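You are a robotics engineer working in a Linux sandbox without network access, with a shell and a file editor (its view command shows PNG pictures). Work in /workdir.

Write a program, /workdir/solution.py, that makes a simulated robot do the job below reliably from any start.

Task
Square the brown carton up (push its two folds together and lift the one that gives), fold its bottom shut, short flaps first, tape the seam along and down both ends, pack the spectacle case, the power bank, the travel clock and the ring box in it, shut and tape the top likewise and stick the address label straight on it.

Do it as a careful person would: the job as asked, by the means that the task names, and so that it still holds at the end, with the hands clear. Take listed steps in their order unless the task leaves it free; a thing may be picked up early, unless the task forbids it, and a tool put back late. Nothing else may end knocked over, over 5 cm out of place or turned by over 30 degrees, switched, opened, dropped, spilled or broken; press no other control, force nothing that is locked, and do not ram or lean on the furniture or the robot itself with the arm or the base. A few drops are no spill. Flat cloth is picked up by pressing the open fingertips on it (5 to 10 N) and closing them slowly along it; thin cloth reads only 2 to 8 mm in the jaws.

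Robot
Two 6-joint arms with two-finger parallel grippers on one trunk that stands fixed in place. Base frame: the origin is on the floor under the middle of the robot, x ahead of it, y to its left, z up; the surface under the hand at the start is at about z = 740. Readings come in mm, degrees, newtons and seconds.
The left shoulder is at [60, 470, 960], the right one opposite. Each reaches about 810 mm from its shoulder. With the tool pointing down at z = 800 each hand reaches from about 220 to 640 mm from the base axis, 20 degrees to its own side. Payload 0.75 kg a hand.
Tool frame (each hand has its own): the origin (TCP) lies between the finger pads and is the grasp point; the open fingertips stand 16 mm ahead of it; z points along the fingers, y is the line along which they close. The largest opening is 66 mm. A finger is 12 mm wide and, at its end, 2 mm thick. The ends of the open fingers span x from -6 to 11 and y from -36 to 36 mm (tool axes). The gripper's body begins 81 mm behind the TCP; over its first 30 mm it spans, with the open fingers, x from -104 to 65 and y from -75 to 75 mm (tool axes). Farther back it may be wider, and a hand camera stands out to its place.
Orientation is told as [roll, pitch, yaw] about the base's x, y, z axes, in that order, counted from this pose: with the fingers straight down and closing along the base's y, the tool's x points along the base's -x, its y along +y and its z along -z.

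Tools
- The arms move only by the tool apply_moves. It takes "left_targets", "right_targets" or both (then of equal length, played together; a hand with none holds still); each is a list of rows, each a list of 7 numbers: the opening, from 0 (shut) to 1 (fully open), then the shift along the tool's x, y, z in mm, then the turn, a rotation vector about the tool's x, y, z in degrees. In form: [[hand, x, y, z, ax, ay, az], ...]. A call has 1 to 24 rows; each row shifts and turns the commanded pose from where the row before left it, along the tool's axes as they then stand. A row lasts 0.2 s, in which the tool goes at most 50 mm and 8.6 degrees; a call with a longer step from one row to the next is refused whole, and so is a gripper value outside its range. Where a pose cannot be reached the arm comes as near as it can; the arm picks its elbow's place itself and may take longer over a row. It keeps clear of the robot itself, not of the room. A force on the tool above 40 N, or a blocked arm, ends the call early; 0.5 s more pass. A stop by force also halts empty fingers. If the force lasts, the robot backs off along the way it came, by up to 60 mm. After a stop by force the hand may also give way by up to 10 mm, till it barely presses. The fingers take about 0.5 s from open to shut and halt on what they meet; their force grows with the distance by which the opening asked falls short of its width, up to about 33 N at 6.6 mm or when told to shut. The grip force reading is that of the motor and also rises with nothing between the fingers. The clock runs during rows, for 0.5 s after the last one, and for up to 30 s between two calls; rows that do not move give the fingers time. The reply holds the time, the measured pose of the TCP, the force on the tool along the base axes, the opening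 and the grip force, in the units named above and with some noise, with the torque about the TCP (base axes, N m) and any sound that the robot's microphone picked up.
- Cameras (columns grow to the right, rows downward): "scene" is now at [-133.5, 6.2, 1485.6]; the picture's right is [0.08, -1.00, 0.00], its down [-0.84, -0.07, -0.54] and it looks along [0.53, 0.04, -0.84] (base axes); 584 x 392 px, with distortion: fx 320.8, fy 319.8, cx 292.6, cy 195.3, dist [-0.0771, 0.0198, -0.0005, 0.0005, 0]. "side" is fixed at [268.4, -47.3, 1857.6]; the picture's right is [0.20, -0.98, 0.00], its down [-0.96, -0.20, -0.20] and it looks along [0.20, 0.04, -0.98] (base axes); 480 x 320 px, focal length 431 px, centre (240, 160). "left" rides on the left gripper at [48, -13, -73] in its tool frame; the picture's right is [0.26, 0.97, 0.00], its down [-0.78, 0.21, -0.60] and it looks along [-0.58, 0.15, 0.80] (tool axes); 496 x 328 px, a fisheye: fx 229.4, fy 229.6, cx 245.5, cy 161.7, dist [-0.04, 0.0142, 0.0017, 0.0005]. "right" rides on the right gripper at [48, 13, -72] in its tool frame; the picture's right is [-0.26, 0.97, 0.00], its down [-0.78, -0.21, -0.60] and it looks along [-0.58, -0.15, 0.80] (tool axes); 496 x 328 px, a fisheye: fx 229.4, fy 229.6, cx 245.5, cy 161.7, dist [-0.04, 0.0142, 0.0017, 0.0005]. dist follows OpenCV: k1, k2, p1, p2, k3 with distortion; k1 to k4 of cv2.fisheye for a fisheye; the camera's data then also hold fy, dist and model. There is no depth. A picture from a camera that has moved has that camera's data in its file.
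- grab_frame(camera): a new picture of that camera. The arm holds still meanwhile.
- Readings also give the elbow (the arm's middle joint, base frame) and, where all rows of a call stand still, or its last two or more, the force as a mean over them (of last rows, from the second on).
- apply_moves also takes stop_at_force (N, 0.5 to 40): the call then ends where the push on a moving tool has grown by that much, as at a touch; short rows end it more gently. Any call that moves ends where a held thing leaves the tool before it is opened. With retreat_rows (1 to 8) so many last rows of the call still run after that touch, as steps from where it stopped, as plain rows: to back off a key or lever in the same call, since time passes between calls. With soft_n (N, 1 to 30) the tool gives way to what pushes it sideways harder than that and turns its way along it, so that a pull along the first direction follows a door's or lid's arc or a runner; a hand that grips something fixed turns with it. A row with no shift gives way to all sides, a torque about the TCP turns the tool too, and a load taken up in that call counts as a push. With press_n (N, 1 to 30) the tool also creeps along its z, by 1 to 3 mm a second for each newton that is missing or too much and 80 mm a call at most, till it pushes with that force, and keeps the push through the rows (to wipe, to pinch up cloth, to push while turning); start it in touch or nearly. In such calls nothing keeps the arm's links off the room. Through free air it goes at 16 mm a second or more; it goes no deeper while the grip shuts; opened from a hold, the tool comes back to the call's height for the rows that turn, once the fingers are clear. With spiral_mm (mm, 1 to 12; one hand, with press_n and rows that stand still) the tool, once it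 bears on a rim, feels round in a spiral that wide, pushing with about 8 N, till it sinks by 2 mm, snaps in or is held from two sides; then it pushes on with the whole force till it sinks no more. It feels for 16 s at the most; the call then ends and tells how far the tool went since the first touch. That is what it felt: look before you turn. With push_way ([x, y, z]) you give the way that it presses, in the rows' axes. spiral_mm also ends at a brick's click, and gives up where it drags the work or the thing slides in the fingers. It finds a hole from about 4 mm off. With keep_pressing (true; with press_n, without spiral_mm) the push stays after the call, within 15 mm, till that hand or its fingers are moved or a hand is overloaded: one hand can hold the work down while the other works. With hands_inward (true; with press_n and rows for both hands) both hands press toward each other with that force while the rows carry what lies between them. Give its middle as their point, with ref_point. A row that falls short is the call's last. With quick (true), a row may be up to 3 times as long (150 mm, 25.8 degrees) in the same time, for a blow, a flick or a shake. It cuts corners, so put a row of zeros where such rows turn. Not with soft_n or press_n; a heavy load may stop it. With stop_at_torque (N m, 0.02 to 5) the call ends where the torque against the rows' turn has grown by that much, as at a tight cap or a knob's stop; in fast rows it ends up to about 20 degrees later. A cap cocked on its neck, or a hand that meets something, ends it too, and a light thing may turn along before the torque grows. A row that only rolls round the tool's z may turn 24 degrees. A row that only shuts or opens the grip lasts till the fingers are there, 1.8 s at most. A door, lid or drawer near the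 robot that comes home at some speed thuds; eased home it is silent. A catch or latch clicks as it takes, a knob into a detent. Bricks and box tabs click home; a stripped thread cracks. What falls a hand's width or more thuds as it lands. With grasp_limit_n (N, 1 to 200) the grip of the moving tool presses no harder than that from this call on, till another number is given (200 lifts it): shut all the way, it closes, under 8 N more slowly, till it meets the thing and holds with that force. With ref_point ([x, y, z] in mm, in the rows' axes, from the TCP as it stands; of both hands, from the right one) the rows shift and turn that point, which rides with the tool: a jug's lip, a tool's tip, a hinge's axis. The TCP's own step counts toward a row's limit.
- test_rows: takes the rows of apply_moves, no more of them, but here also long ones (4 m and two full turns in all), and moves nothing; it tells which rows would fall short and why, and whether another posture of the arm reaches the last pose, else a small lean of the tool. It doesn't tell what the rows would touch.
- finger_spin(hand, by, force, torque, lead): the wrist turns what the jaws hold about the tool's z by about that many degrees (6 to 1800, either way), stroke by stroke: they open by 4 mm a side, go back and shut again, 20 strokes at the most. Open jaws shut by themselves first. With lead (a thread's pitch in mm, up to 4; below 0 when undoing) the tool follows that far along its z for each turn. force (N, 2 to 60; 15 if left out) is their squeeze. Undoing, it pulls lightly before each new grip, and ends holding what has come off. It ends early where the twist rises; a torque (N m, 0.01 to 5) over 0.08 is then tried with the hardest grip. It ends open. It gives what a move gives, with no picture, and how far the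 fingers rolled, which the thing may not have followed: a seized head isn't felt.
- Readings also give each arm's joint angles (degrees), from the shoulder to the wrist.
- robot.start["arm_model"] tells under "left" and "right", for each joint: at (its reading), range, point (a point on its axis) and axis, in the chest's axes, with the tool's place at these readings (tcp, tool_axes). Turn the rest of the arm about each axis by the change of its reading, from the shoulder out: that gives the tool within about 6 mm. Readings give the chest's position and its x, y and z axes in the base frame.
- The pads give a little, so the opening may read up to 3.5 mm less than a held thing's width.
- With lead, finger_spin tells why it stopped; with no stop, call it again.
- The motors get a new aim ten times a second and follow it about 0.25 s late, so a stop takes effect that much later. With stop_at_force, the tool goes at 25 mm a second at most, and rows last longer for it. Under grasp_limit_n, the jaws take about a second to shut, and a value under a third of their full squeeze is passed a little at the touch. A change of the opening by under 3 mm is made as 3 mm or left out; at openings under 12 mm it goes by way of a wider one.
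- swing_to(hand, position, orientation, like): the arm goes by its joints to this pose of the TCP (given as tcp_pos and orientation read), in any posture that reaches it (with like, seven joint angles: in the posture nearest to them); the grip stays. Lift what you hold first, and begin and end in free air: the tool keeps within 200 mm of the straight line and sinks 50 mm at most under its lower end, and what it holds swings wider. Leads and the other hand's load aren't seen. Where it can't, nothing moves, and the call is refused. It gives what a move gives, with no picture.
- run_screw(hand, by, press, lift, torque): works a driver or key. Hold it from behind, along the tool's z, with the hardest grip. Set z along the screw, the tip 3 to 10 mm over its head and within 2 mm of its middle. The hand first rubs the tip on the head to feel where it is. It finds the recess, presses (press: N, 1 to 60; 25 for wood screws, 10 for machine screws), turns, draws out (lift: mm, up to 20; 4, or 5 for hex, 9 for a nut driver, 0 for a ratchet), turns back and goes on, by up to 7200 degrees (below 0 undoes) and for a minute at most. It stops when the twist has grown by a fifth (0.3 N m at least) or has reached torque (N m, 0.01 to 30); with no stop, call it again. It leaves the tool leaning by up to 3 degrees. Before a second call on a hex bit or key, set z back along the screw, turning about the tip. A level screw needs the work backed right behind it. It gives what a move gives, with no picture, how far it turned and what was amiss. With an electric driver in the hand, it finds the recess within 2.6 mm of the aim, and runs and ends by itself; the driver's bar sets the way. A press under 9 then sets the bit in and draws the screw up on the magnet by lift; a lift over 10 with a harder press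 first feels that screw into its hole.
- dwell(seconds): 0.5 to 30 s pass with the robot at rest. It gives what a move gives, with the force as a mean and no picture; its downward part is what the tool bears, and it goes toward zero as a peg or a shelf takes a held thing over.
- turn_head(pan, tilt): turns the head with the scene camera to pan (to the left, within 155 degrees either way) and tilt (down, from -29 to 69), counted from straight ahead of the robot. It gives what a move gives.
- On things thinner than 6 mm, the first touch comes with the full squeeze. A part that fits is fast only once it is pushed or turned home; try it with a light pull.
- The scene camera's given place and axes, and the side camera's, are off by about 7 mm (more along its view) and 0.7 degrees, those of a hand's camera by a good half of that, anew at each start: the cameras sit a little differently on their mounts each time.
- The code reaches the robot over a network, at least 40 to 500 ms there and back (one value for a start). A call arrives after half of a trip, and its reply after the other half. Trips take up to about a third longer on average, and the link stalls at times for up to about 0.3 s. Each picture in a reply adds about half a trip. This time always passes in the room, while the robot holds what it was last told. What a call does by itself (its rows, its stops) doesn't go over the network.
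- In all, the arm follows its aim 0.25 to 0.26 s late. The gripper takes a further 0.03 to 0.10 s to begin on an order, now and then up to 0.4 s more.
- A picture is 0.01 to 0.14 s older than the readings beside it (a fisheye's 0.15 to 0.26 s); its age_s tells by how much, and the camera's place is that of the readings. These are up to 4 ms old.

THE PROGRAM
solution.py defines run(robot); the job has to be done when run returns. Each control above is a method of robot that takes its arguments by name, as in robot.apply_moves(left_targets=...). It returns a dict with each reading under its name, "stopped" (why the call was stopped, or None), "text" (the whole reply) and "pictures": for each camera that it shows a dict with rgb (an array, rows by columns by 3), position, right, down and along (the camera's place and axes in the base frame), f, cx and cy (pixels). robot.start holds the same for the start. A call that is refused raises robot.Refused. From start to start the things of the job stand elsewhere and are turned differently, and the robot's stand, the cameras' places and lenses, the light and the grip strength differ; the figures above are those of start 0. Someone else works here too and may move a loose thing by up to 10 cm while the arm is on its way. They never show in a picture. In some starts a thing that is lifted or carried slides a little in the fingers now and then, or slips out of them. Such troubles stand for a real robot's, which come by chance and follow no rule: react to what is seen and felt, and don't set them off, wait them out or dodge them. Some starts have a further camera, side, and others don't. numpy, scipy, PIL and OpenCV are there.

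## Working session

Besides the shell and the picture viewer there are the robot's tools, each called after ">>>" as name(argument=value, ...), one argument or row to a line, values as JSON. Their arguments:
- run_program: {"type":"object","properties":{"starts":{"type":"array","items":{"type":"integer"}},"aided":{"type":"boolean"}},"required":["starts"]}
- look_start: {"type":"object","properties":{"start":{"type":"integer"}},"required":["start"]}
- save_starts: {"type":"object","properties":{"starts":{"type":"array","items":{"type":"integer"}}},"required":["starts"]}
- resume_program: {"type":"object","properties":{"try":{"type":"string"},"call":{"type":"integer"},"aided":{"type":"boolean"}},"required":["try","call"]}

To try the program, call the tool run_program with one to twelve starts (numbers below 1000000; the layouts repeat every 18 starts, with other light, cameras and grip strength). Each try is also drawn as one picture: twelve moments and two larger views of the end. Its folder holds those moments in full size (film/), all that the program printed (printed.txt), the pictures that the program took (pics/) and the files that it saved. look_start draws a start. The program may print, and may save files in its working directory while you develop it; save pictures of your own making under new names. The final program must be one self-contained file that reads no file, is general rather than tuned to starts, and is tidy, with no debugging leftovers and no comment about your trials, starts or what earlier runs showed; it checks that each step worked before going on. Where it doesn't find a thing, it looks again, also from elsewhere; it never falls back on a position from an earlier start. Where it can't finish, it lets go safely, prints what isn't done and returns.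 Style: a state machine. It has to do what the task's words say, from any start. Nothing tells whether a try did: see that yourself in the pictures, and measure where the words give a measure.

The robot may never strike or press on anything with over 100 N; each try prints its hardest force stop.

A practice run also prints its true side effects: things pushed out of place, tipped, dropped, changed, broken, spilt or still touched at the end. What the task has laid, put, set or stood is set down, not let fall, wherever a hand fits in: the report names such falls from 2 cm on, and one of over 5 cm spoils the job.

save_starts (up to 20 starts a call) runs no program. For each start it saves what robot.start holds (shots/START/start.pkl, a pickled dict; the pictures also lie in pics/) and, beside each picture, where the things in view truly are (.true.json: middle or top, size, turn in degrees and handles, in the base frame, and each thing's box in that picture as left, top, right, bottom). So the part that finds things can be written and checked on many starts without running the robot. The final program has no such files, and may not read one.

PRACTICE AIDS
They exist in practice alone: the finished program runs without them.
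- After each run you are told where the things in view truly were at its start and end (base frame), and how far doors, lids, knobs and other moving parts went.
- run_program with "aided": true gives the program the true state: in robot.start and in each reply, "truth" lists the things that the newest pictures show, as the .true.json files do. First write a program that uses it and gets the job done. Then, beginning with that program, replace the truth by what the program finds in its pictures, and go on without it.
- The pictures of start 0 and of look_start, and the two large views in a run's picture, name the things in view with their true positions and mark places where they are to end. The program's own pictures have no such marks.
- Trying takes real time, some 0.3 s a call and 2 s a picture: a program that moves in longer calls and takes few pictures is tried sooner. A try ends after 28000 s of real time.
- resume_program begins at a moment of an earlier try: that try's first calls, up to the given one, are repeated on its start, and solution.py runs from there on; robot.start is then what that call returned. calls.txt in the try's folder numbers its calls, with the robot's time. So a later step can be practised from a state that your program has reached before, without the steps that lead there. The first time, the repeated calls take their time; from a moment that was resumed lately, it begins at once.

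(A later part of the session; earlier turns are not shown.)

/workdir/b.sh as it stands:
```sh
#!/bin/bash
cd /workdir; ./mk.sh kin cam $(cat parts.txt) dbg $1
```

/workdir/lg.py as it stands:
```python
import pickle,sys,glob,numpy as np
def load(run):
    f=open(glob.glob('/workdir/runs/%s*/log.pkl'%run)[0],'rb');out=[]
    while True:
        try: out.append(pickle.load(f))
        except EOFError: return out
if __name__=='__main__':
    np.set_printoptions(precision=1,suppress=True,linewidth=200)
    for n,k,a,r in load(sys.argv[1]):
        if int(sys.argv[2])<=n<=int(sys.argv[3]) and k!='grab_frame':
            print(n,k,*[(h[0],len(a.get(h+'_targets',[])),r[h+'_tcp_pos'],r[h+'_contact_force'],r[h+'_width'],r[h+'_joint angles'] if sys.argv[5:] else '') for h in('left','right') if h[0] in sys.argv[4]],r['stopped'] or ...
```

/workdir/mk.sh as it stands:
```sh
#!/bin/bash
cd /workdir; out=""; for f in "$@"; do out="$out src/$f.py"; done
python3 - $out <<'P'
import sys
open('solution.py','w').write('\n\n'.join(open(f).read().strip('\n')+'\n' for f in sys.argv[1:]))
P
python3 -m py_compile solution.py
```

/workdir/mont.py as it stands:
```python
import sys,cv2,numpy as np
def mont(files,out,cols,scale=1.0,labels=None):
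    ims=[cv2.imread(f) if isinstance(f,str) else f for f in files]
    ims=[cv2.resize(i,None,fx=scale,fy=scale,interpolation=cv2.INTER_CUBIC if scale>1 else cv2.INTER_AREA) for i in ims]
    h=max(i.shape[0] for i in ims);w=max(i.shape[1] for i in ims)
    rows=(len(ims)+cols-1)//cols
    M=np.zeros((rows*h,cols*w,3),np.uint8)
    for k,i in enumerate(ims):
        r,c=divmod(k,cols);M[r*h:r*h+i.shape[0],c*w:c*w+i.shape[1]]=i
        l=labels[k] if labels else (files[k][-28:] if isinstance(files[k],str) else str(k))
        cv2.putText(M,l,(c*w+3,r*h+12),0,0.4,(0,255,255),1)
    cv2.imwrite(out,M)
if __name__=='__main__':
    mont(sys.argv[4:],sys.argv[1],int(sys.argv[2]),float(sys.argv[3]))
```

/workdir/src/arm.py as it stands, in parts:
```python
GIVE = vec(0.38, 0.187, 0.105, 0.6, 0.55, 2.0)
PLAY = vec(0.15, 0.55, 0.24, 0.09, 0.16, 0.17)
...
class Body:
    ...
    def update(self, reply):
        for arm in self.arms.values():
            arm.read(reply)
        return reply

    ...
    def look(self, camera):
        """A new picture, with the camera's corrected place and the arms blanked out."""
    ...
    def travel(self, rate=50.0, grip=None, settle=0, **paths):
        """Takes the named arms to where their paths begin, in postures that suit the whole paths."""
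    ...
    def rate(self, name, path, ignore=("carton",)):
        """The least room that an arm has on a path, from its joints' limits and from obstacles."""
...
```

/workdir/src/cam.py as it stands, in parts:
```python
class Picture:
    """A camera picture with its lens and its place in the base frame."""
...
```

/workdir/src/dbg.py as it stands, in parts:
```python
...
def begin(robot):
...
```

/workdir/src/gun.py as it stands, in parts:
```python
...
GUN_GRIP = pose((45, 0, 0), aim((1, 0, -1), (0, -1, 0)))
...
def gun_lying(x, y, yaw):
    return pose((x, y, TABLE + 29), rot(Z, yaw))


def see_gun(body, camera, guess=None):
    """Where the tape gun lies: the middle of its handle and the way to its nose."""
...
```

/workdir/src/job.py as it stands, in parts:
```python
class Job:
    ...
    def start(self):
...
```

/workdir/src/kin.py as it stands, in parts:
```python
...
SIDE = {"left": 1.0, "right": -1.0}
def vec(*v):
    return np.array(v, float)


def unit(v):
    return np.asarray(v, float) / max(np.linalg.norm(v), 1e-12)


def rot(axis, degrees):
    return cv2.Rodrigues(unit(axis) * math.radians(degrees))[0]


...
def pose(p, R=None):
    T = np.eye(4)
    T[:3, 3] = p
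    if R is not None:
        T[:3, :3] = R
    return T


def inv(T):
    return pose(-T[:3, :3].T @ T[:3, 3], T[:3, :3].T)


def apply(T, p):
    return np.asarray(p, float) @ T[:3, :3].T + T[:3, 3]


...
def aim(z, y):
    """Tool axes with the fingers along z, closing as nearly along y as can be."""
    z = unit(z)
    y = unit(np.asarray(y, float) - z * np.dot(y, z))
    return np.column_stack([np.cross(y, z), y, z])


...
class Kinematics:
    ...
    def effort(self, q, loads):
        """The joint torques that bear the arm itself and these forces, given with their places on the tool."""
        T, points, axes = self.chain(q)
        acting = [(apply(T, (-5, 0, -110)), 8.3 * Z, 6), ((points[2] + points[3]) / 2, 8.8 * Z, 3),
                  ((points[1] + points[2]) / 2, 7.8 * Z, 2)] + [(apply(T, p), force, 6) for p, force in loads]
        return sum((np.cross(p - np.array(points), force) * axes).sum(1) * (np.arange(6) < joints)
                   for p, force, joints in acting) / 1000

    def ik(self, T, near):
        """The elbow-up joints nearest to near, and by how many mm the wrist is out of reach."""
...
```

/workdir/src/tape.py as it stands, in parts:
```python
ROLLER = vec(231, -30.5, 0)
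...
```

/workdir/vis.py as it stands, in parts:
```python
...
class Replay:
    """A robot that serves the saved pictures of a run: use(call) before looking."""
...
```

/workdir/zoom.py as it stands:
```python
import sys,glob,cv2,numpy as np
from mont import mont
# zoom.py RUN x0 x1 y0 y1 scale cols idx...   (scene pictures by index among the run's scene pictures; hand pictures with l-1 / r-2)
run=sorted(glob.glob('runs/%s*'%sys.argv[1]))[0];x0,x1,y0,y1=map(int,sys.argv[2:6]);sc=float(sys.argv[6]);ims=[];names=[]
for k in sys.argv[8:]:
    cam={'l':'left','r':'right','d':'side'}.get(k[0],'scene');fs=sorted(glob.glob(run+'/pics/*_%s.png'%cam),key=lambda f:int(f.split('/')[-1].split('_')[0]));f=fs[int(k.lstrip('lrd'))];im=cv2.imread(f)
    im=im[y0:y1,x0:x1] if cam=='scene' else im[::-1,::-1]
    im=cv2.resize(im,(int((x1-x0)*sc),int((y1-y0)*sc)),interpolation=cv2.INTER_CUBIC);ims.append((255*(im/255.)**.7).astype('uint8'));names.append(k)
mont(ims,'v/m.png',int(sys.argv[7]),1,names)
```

View /workdir/v/m.png

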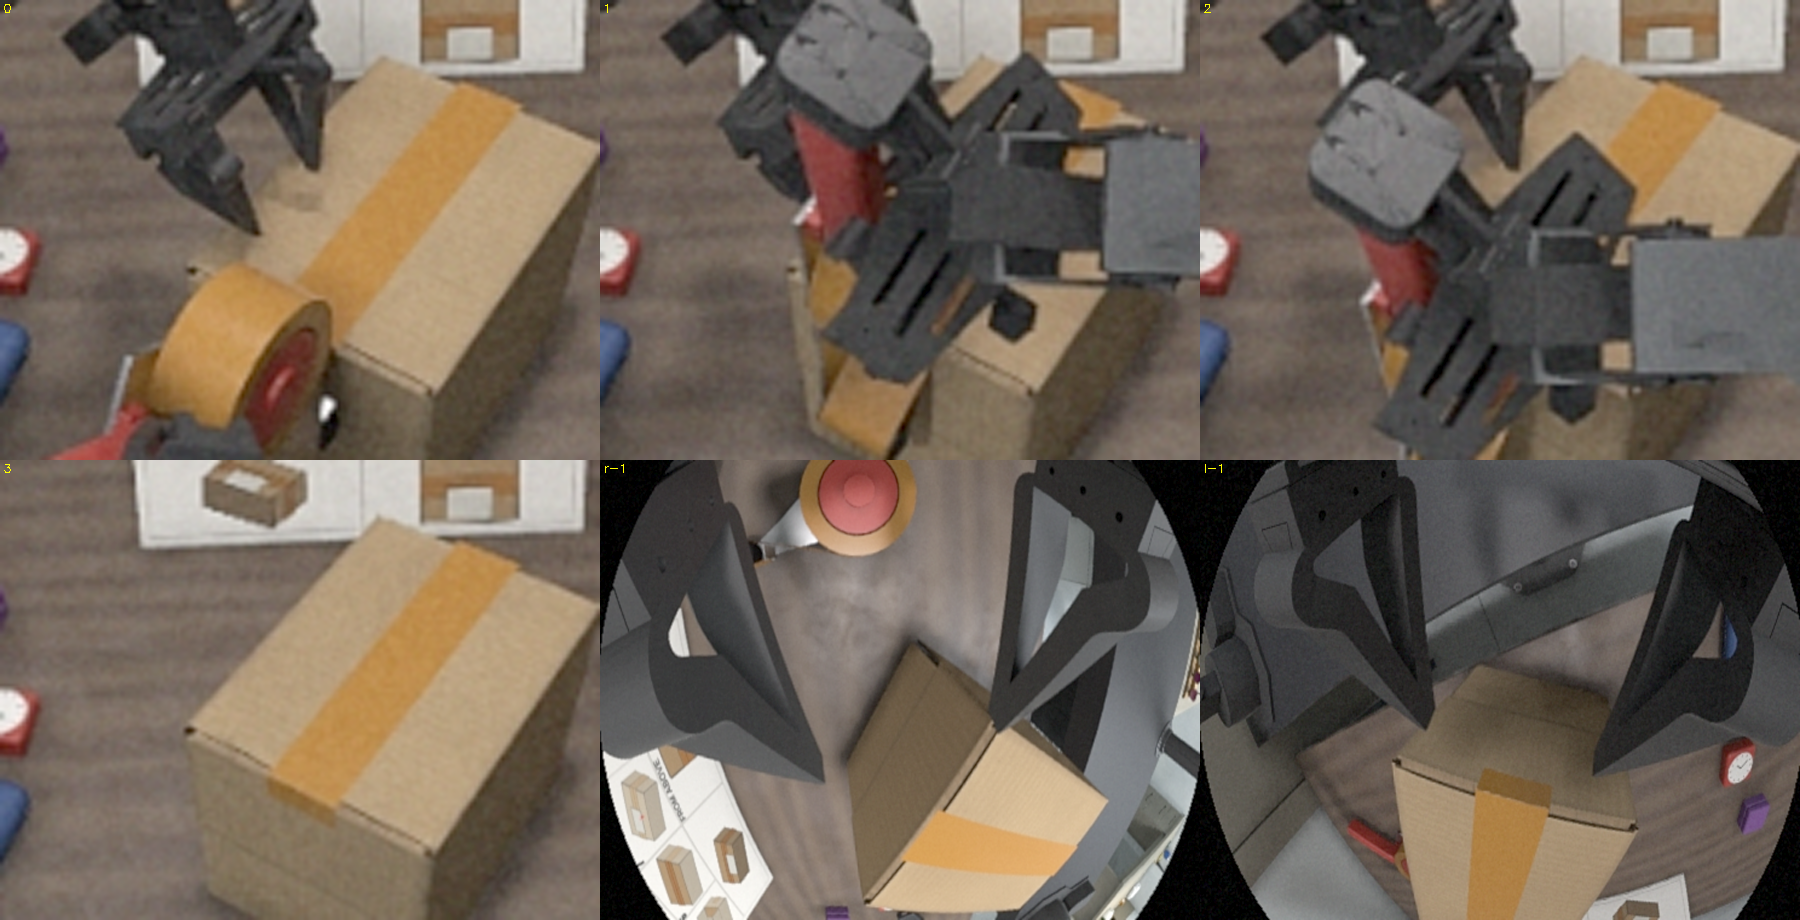

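```bash
cd /workdir; cat > lg3.py <<'P'
from vis import *
import sys
for run in sys.argv[1:]:
  r=Replay(run);b=r.b;c=r.j.carton;m=b.right;pt=apply(inv(GUN_GRIP),ROLLER);Rm=c.rim[:3,:3]
  for n,k,a,x in r.log:
    if k=='apply_moves' and 'right_targets' in a and np.abs(x['right']['load']).max()>0:
        b.update(x);qc=m.nominal.ik(x['right']['command'],m.angles)[0]
        tau=(qc-m.angles)/GIVE-m.kin.effort(m.q,[(m.middle,4*Z)]);J=np.column_stack([m.kin.effort(m.q,[(pt,e)])-m.kin.effort(m.q,[]) for e in Rm.T]);W=GIVE/(PLAY+.15)
        F=np.linalg.lstsq(J*W[:,None],tau*W,rcond=None)[0]
        print(n,'at',apply(inv(c.rim)@m.T,pt).round(),'ff',(Rm.T@x['right']['load']).round(),'est',F.round(1),'read',(-Rm.T@m.force-4*Z).round(),x['right_width'],x['right_grip_force'],'rip'*x['text'].count('rip,')+'rip'*('heard: rip' in x['text']))
P
python3 lg3.py 074 075; python3 zoom.py 075 225 285 190 245 11 1 0
```

```text
236 at [-133.    3.  -54.] ff [5. 0. 0.] est [4.3 0.8 4.4] read [ 9.  8. -3.] 21.8 26.5 
237 at [-133.    2.  -22.] ff [5. 0. 2.] est [ 4.9  6.1 13.6] read [5. 0. 8.] 21.8 26.9 
238 at [-121.   -2.   12.] ff [5. 0. 2.] est [ 1.4 -1.5 -4.6] read [ -8. -17.   8.] 21.8 26.3 
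239 at [-112.   -2.   13.] ff [ 5.  0. -3.] est [0.2 3.1 3.8] read [10. 16. -5.] 21.8 26.8 rip
240 at [-109.    2.   12.] ff [ 3. -0. -8.] est [-0.1  0.4 -0.7] read [ 9. 16. -8.] 21.8 27.0 
241 at [-62.   4.  13.] ff [  2.  -0. -10.] est [0.8 2.2 1.6] read [  7.  16. -10.] 21.8 27.2 rip
242 at [-12.   3.  13.] ff [  2.  -0. -10.] est [1.3 4.9 3.7] read [  4.  17. -10.] 21.8 26.6 rip
253 at [49.  1. 14.] ff [  0.  -0. -10.] est [ 1.4  3.6 -4.8] read [ 2.  7. -7.] 21.8 26.8 riprip
254 at [111.   4.  14.] ff [  0.  -0. -10.] est [ 0.5  1.5 -8. ] read [ 2. -5. -6.] 21.8 27.5 riprip
255 at [131.   8.   1.] ff [ 0.  0. -9.] est [-1.1  1.3  3.5] read [  7. -15.   6.] 21.8 26.2 
257 at [123.   8.  -0.] ff [-6.  0. -7.] est [0.1 1.6 4.6] read [ 11. -13.   5.] 22.3 26.8 rip
258 at [123.   7.  -4.] ff [-9. -0. -2.] est [-1.6 -0.7  3.5] read [ 10. -14.   2.] 22.6 26.9 
259 at [123.   4. -29.] ff [-9. -0. -1.] est [-1.3 -1.8  2.6] read [-4.  2. -5.] 22.6 26.9 
260 at [124.   4. -58.] ff [-9. -0. -1.] est [-1.5 -1.8  1.6] read [-4.  2. -4.] 22.3 26.6 
263 at [128.   3. -61.] ff [-5. -0.  0.] est [-3.9  1.3 -1.4] read [-15.  15.   0.] 22.6 26.7 
264 at [136.  -0. -56.] ff [-5. -0.  0.] est [-6.4 -1.4 -5.2] read [-14.  12.  -3.] 22.3 27.0 
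265 at [141.  -2. -51.] ff [-5. -0.  0.] est [-7.5 -1.9 -8.3] read [-14.  12.  -6.] 22.3 27.0 
266 at [145.  -4. -45.] ff [-5. -0.  0.] est [-8.4  0.4 -9.9] read [-14.  11. -11.] 22.6 27.1 
267 at [146. -11. -46.] ff [-5. -0.  0.] est [ -9.1  -6.1 -25.6] read [-11.   2. -19.] 22.6 26.5 
```

View /workdir/v/m.png

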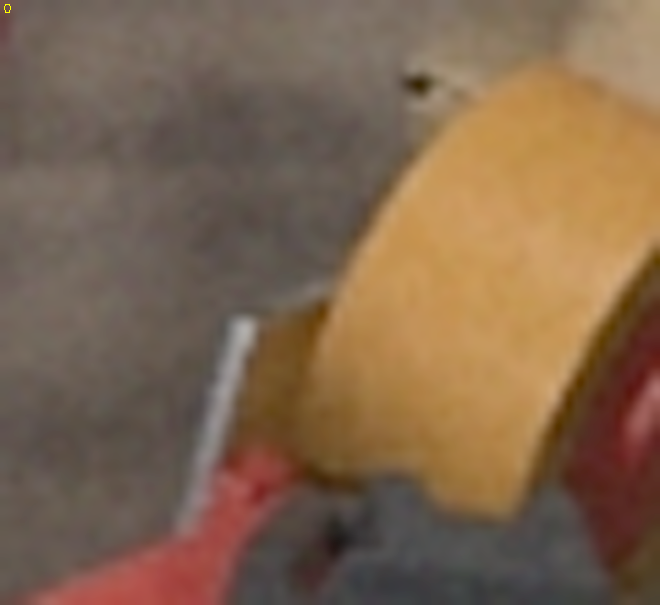

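```bash
cd /workdir && cat >> src/dbg.py <<'P'
def gaze(b,n,target,eye,ignore=()):
    a=b.arms[n];P=Picture(b.robot.start['pictures'][n]) if 0 else None
    C=vec(48,13*-SIDE[n],-72.5);d=unit(vec(-.72,0,.7));target=vec(*target);w=unit(target-eye);opts=[]
    for k in range(0,360,20):
        R=aim(w,rot(w,k)@np.cross(w,vec(.3,.5,.8)))@aim(unit(vec(-.35,.12*SIDE[n],.93)),Y).T;T=pose(eye-R@C,R);opts.append((min(b.rate(n,[T],ignore),20)-T[2,2],k,T))
    r,k,T=max(opts,key=lambda o:o[0]);print('gaze',round(r));b.travel(grip={n:1},**{n:T});return b.look(n)
P
cat > src/e34.py <<'P'
def run(robot):
    j,s=begin(robot);b=j.body;x=see_gun(b,'scene');G=gun_lying(*x)
    b.obstacles['tools']=(pose((550,-500,705)),vec(250,230,100))
    for t,e in(((215,-25,0),(205,-28,150)),((215,-25,0),(180,-105,130)),((215,-25,0),(190,50,140)),((110,0,0),(90,0,190))): gaze(b,'right',apply(G,t),apply(G,e))
P
./b.sh e34; python3 mock.py 075_start12 295 | tail -8
```

```text
resumed 075_start12/k_flip_295.pkl 0.8
  gun scene [ 457.  -447.8   49.8] 1.00/52
gaze 19
gaze 15
gaze 21
gaze 21
mock done t=761 calls=20
```

>>> resume_program(
  try="075_start12",
  call=295,
)

```text
start 12: the program ran to its end; ended at 773 s after 18 calls; force stops 0; side effects: none; picture: runs/076_start12/film.png
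truly, at the start (base frame, mm): brown carton middle [353.0, 62.0, 742.0], turned -79.0 degrees; spectacle case middle [350.0, 266.0, 757.0], turned -17.0 degrees; brown carton inside top [309.0, 54.0, 828.0], turned -79.0 degrees; power bank middle [438.0, 388.0, 751.0], turned -66.0 degrees; travel clock middle [487.0, 261.0, 753.0], turned 83.0 degrees; ring box middle [609.0, 309.0, 757.0], turned 79.0 degrees; address label middle [725.0, -362.0, 815.0], turned -100.0 degrees; brown carton back bottom flap middle [293.0, -122.0, 752.0], turned to 0.0 degrees (shut 90.0, open 0.0); brown carton front bottom flap middle [261.0, 45.0, 742.0], turned to 0.0 degrees (shut 90.0, open 0.0); brown carton back wall middle [385.0, -105.0, 752.0], turned to 178.0 degrees (shut 90.0, open 0.0); brown carton left bottom flap middle [258.0, 80.0, 749.0], turned to 0.0 degrees (shut 90.0, open 0.0); brown carton left wall middle [347.0, 97.0, 749.0], turned to 2.0 degrees (shut 90.0, open 0.0); brown carton back top flap middle [477.0, -87.0, 752.0], turned to 0.0 degrees (shut 90.0, open 0.0); brown carton front top flap middle [445.0, 80.0, 742.0], turned to 0.0 degrees (shut 90.0, open 0.0); brown carton left top flap middle [435.0, 113.0, 749.0], turned to 0.0 degrees (shut 90.0, open 0.0); red tape gun middle [503.0, -365.0, 769.0], turned 50.0 degrees
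truly, at the end (base frame, mm): brown carton middle [347.0, -127.0, 876.0], turned -32.0 degrees; spectacle case middle [350.0, 266.0, 757.0], turned -17.0 degrees; brown carton inside top [393.0, -54.0, 921.0], turned -32.0 degrees; power bank middle [438.0, 388.0, 751.0], turned -66.0 degrees; travel clock middle [487.0, 261.0, 753.0], turned 83.0 degrees; ring box middle [609.0, 309.0, 757.0], turned 79.0 degrees; address label middle [725.0, -362.0, 815.0], turned -100.0 degrees; red tape gun middle [503.0, -364.0, 769.0], turned 50.0 degrees; label feeder middle [751.0, -366.0, 777.0], turned -100.0 degrees; brown carton right wall middle [496.0, -118.0, 876.0], turned to 89.9 degrees (shut 90.0, open 0.0); brown carton right top flap middle [496.0, -118.0, 787.0], turned to -0.0 degrees (shut 90.0, open 0.0); brown carton front top flap middle [347.0, -127.0, 783.0], turned to 0.3 degrees (shut 90.0, open 0.0); brown carton front bottom flap middle [370.0, -91.0, 927.0], turned to 90.0 degrees (shut 90.0, open 0.0); brown carton back bottom flap middle [416.0, -17.0, 927.0], turned to 90.1 degrees (shut 90.0, open 0.0); brown carton back wall middle [439.0, 20.0, 876.0], turned to 90.1 degrees (shut 90.0, open 0.0); brown carton left bottom flap middle [326.0, -12.0, 923.0], turned to 89.8 degrees (shut 90.0, open 0.0)
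truly, parts that move: brown carton back bottom flap turns from 90 (shut) to 0 (open) degrees: 0 at the start, 0 to 90.2 on the way, 90.1 at the end; brown carton front bottom flap turns from 90 (shut) to 0 (open) degrees: 0 at the start, 0 to 90.2 on the way, 90 at the end; brown carton back wall turns from 90 (shut) to 0 (open) degrees: 178 at the start, 90.1 to 178 on the way, 90.1 at the end; brown carton left bottom flap turns from 90 (shut) to 0 (open) degrees: 0 at the start, 0 to 90 on the way, 89.8 at the end; brown carton left wall turns from 90 (shut) to 0 (open) degrees: 2 at the start, 2 to 89.9 on the way, 89.9 at the end; brown carton back top flap turns from 90 (shut) to 0 (open) degrees: 0 at the start, 0 to 0 on the way, 0 at the end; brown carton front top flap turns from 90 (shut) to 0 (open) degrees: 0 at the start, 0 to 0.5 on the way, 0.3 at the end; brown carton left top flap turns from 90 (shut) to 0 (open) degrees: 0 at the start, 0 to 0 on the way, 0 at the end
resumed 075_start12/k_flip_295.pkl 0.4
  gun scene [ 465.7 -444.6   49.6] 0.90/46
gaze 20
gaze 12
gaze 21
gaze 21
```

```bash
cd /workdir; ls; ls src; wc -l src/*.py; cat parts.txt; cat b.sh
```

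```text
__pycache__
an1.py
an2.py
an3.py
an4.py
an5.py
an6.py
an7.py
b.sh
chk.py
design.py
dev.py
g1.py
k1.py
k2.py
last.sh
layouts.py
lg.py
lg2.py
lg3.py
mk.sh
mock.py
mont.py
parts.txt
pics
rot.py
runs
shots
solution.py
src
src_old
start0
t1.py
t2.py
tab.py
v
vis.py
zoom.py
arm.py
cal.py
cam.py
carry.py
carton.py
dbg.py
e27.py
e28.py
e29.py
e30.py
e31.py
e32.py
e33.py
e34.py
fold.py
gun.py
job.py
kin.py
see.py
square.py
tape.py
  325 src/arm.py
  127 src/cal.py
   57 src/cam.py
   61 src/carry.py
   56 src/carton.py
   76 src/dbg.py
   10 src/e27.py
   13 src/e28.py
    2 src/e29.py
    2 src/e30.py
   12 src/e31.py
   20 src/e32.py
   22 src/e33.py
    4 src/e34.py
   61 src/fold.py
   38 src/gun.py
   86 src/job.py
  179 src/kin.py
  195 src/see.py
  110 src/square.py
   53 src/tape.py
 1509 total
see arm cal carton square carry fold gun tape job
#!/bin/bash
cd /workdir; ./mk.sh kin cam $(cat parts.txt) dbg $1
```

```bash
cd /workdir; cat src/gun.py src/tape.py; cat src/e34.py 2>/dev/null || ls src/e3*
```

```text
GUN = [(pose((0, 0, 0)), vec(63.5, 11, 16))] + prism(pose((127, 27, 0)), 54.5, 24.5)
GUN_GRIP = pose((45, 0, 0), aim((1, 0, -1), (0, -1, 0)))


def gun_view(body, picture):
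    red, yellow, _ = against_card(body, picture)
    return picture, ramp(red + yellow, -0.05, 0.25)


def gun_lying(x, y, yaw):
    return pose((x, y, TABLE + 29), rot(Z, yaw))


def see_gun(body, camera, guess=None):
    """Where the tape gun lies: the middle of its handle and the way to its nose."""
    view = gun_view(body, body.look(camera))
    if guess is None:
        red = view[0], ramp(against_card(body, view[0])[0], 0.3, 0.55)
        guess = locate(red, GUN[:1] + prism(pose((127, 27, 0)), 36, 1, 3), TABLE + 45, range(0, 360, 6),
                       PLAN[..., 1] < -150)[:3]
    reaches = (8, 5, 3, 3) if camera == "scene" else (24, 12, 6, 3)
    fit = Fit(lambda x: (placed(gun_lying(*x), GUN), None), [view], guess, (10, 10, 5), reaches)
    print('  gun', camera, fit.x.round(1), '%.2f/%d' % (fit.share, fit.agreed))
    if fit.share < 0.4:
        raise Failed("the tape gun is not where it should be")
    return fit.x


def lay_gun(body, place):
    """Puts the gun back where it was taken."""
    down = gun_lying(*place) @ inv(body.grasp)
    body.travel(rate=35, right=[shifted(down, 110 * Z), down])
    body.move(right=shifted(down, 16 * Z), speed=50, settle=2.5)
    body.move(right=shifted(down, -1 * Z), speed=8)
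    body.right.carry()
    body.jaws("right", body.right.grip, 3)
    body.jaws("right", 0.8, 4)
    body.move(right=shifted(down, 90 * Z), speed=60)
ROLLER = vec(231, -30.5, 0)
GUN_PARTS = [vec((-64, 0, 0), (64, 0, 0)).repeat(8, 0) + 16 * np.tile(CORNERS, (2, 1)),
             vec(127, 27, 0) + CORNERS * (50, 50, 27), vec(210, -20, 0) + CORNERS * (34, 24, 29)]


def gun_at(rim, x, z, lean, y=0.0):
    """The gun with its roller at a place on the seam's plane and its handle leaning ahead."""
    sn, cs = sincos(lean)
    nose = vec(-sn, 0, -cs)
    return rim @ pose((x, y, z), np.column_stack([nose, np.cross(Y, nose), Y])) @ pose(-ROLLER)


class Taping:
    """The left hand keeps the flaps and the carton down while the right one rolls the gun along the seam."""

    def __init__(self, body, carton):
        self.body, self.rim, self.off = body, carton.rim, 0.0

    def gun(self, x, z, lean):
        return gun_at(self.rim, x, z, lean, self.off) @ inv(self.body.grasp)

    def astride(self, up):
        return self.rim @ hand((78, 0, 4.5 + up), slope(180, 70), -Y)

    def beside(self, up):
        return self.rim @ hand((45, -68 - 0.3 * up, 4.5 + up), slope(90, 69), X)

    def along(self, x, z):
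        return self.rim[:3, :3] @ vec(x, 0, z)

    def roll(self, *places, push, speed=30, rest=1):
        self.body.right.push = self.along(*push)
        self.body.move(right=[self.gun(*place) for place in places], speed=speed, turn=18, rest=rest)
        R=self.body.right;G=inv(self.rim)@R.T@self.body.grasp
        print('#%d'%self.body.robot.n,places[-1],push,'at',apply(G,ROLLER).round(),'lean %.0f'%math.degrees(math.atan2(-G[0,0],-G[2,0])),'w',R.width,'L',(self.rim[:3,:3].T@self.body.left.lag()).round())

    def hold(self):
        body = self.body
        body.left.carry()
        body.travel(grip={"left": 1}, left=[self.astride(75), self.astride(0)])
        body.move(left=self.astride(50), speed=60, settle=2)
        for up, force in ((30, 3), (12, 7), (0, 11), (0, 16)):
            body.left.push = -force * Z
            body.move(left=self.astride(up), speed=25, rest=1)

    def step_aside(self):
        body = self.body
        body.left.push = np.zeros(3)
        body.move(left=[self.astride(0), self.astride(25), shifted(self.astride(40), 20 * self.rim[:3, 0] - 90 * self.rim[:3, 1]),
                        self.beside(35), self.beside(8)], speed=70, turn=40)
        body.move(left=self.beside(0), speed=10, rest=0)
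        body.left.push = -15 * Z
        body.move(left=self.beside(0), rest=4)
def run(robot):
    j,s=begin(robot);b=j.body;x=see_gun(b,'scene');G=gun_lying(*x)
    b.obstacles['tools']=(pose((550,-500,705)),vec(250,230,100))
    for t,e in(((215,-25,0),(205,-28,150)),((215,-25,0),(180,-105,130)),((215,-25,0),(190,50,140)),((110,0,0),(90,0,190))): gaze(b,'right',apply(G,t),apply(G,e))
```

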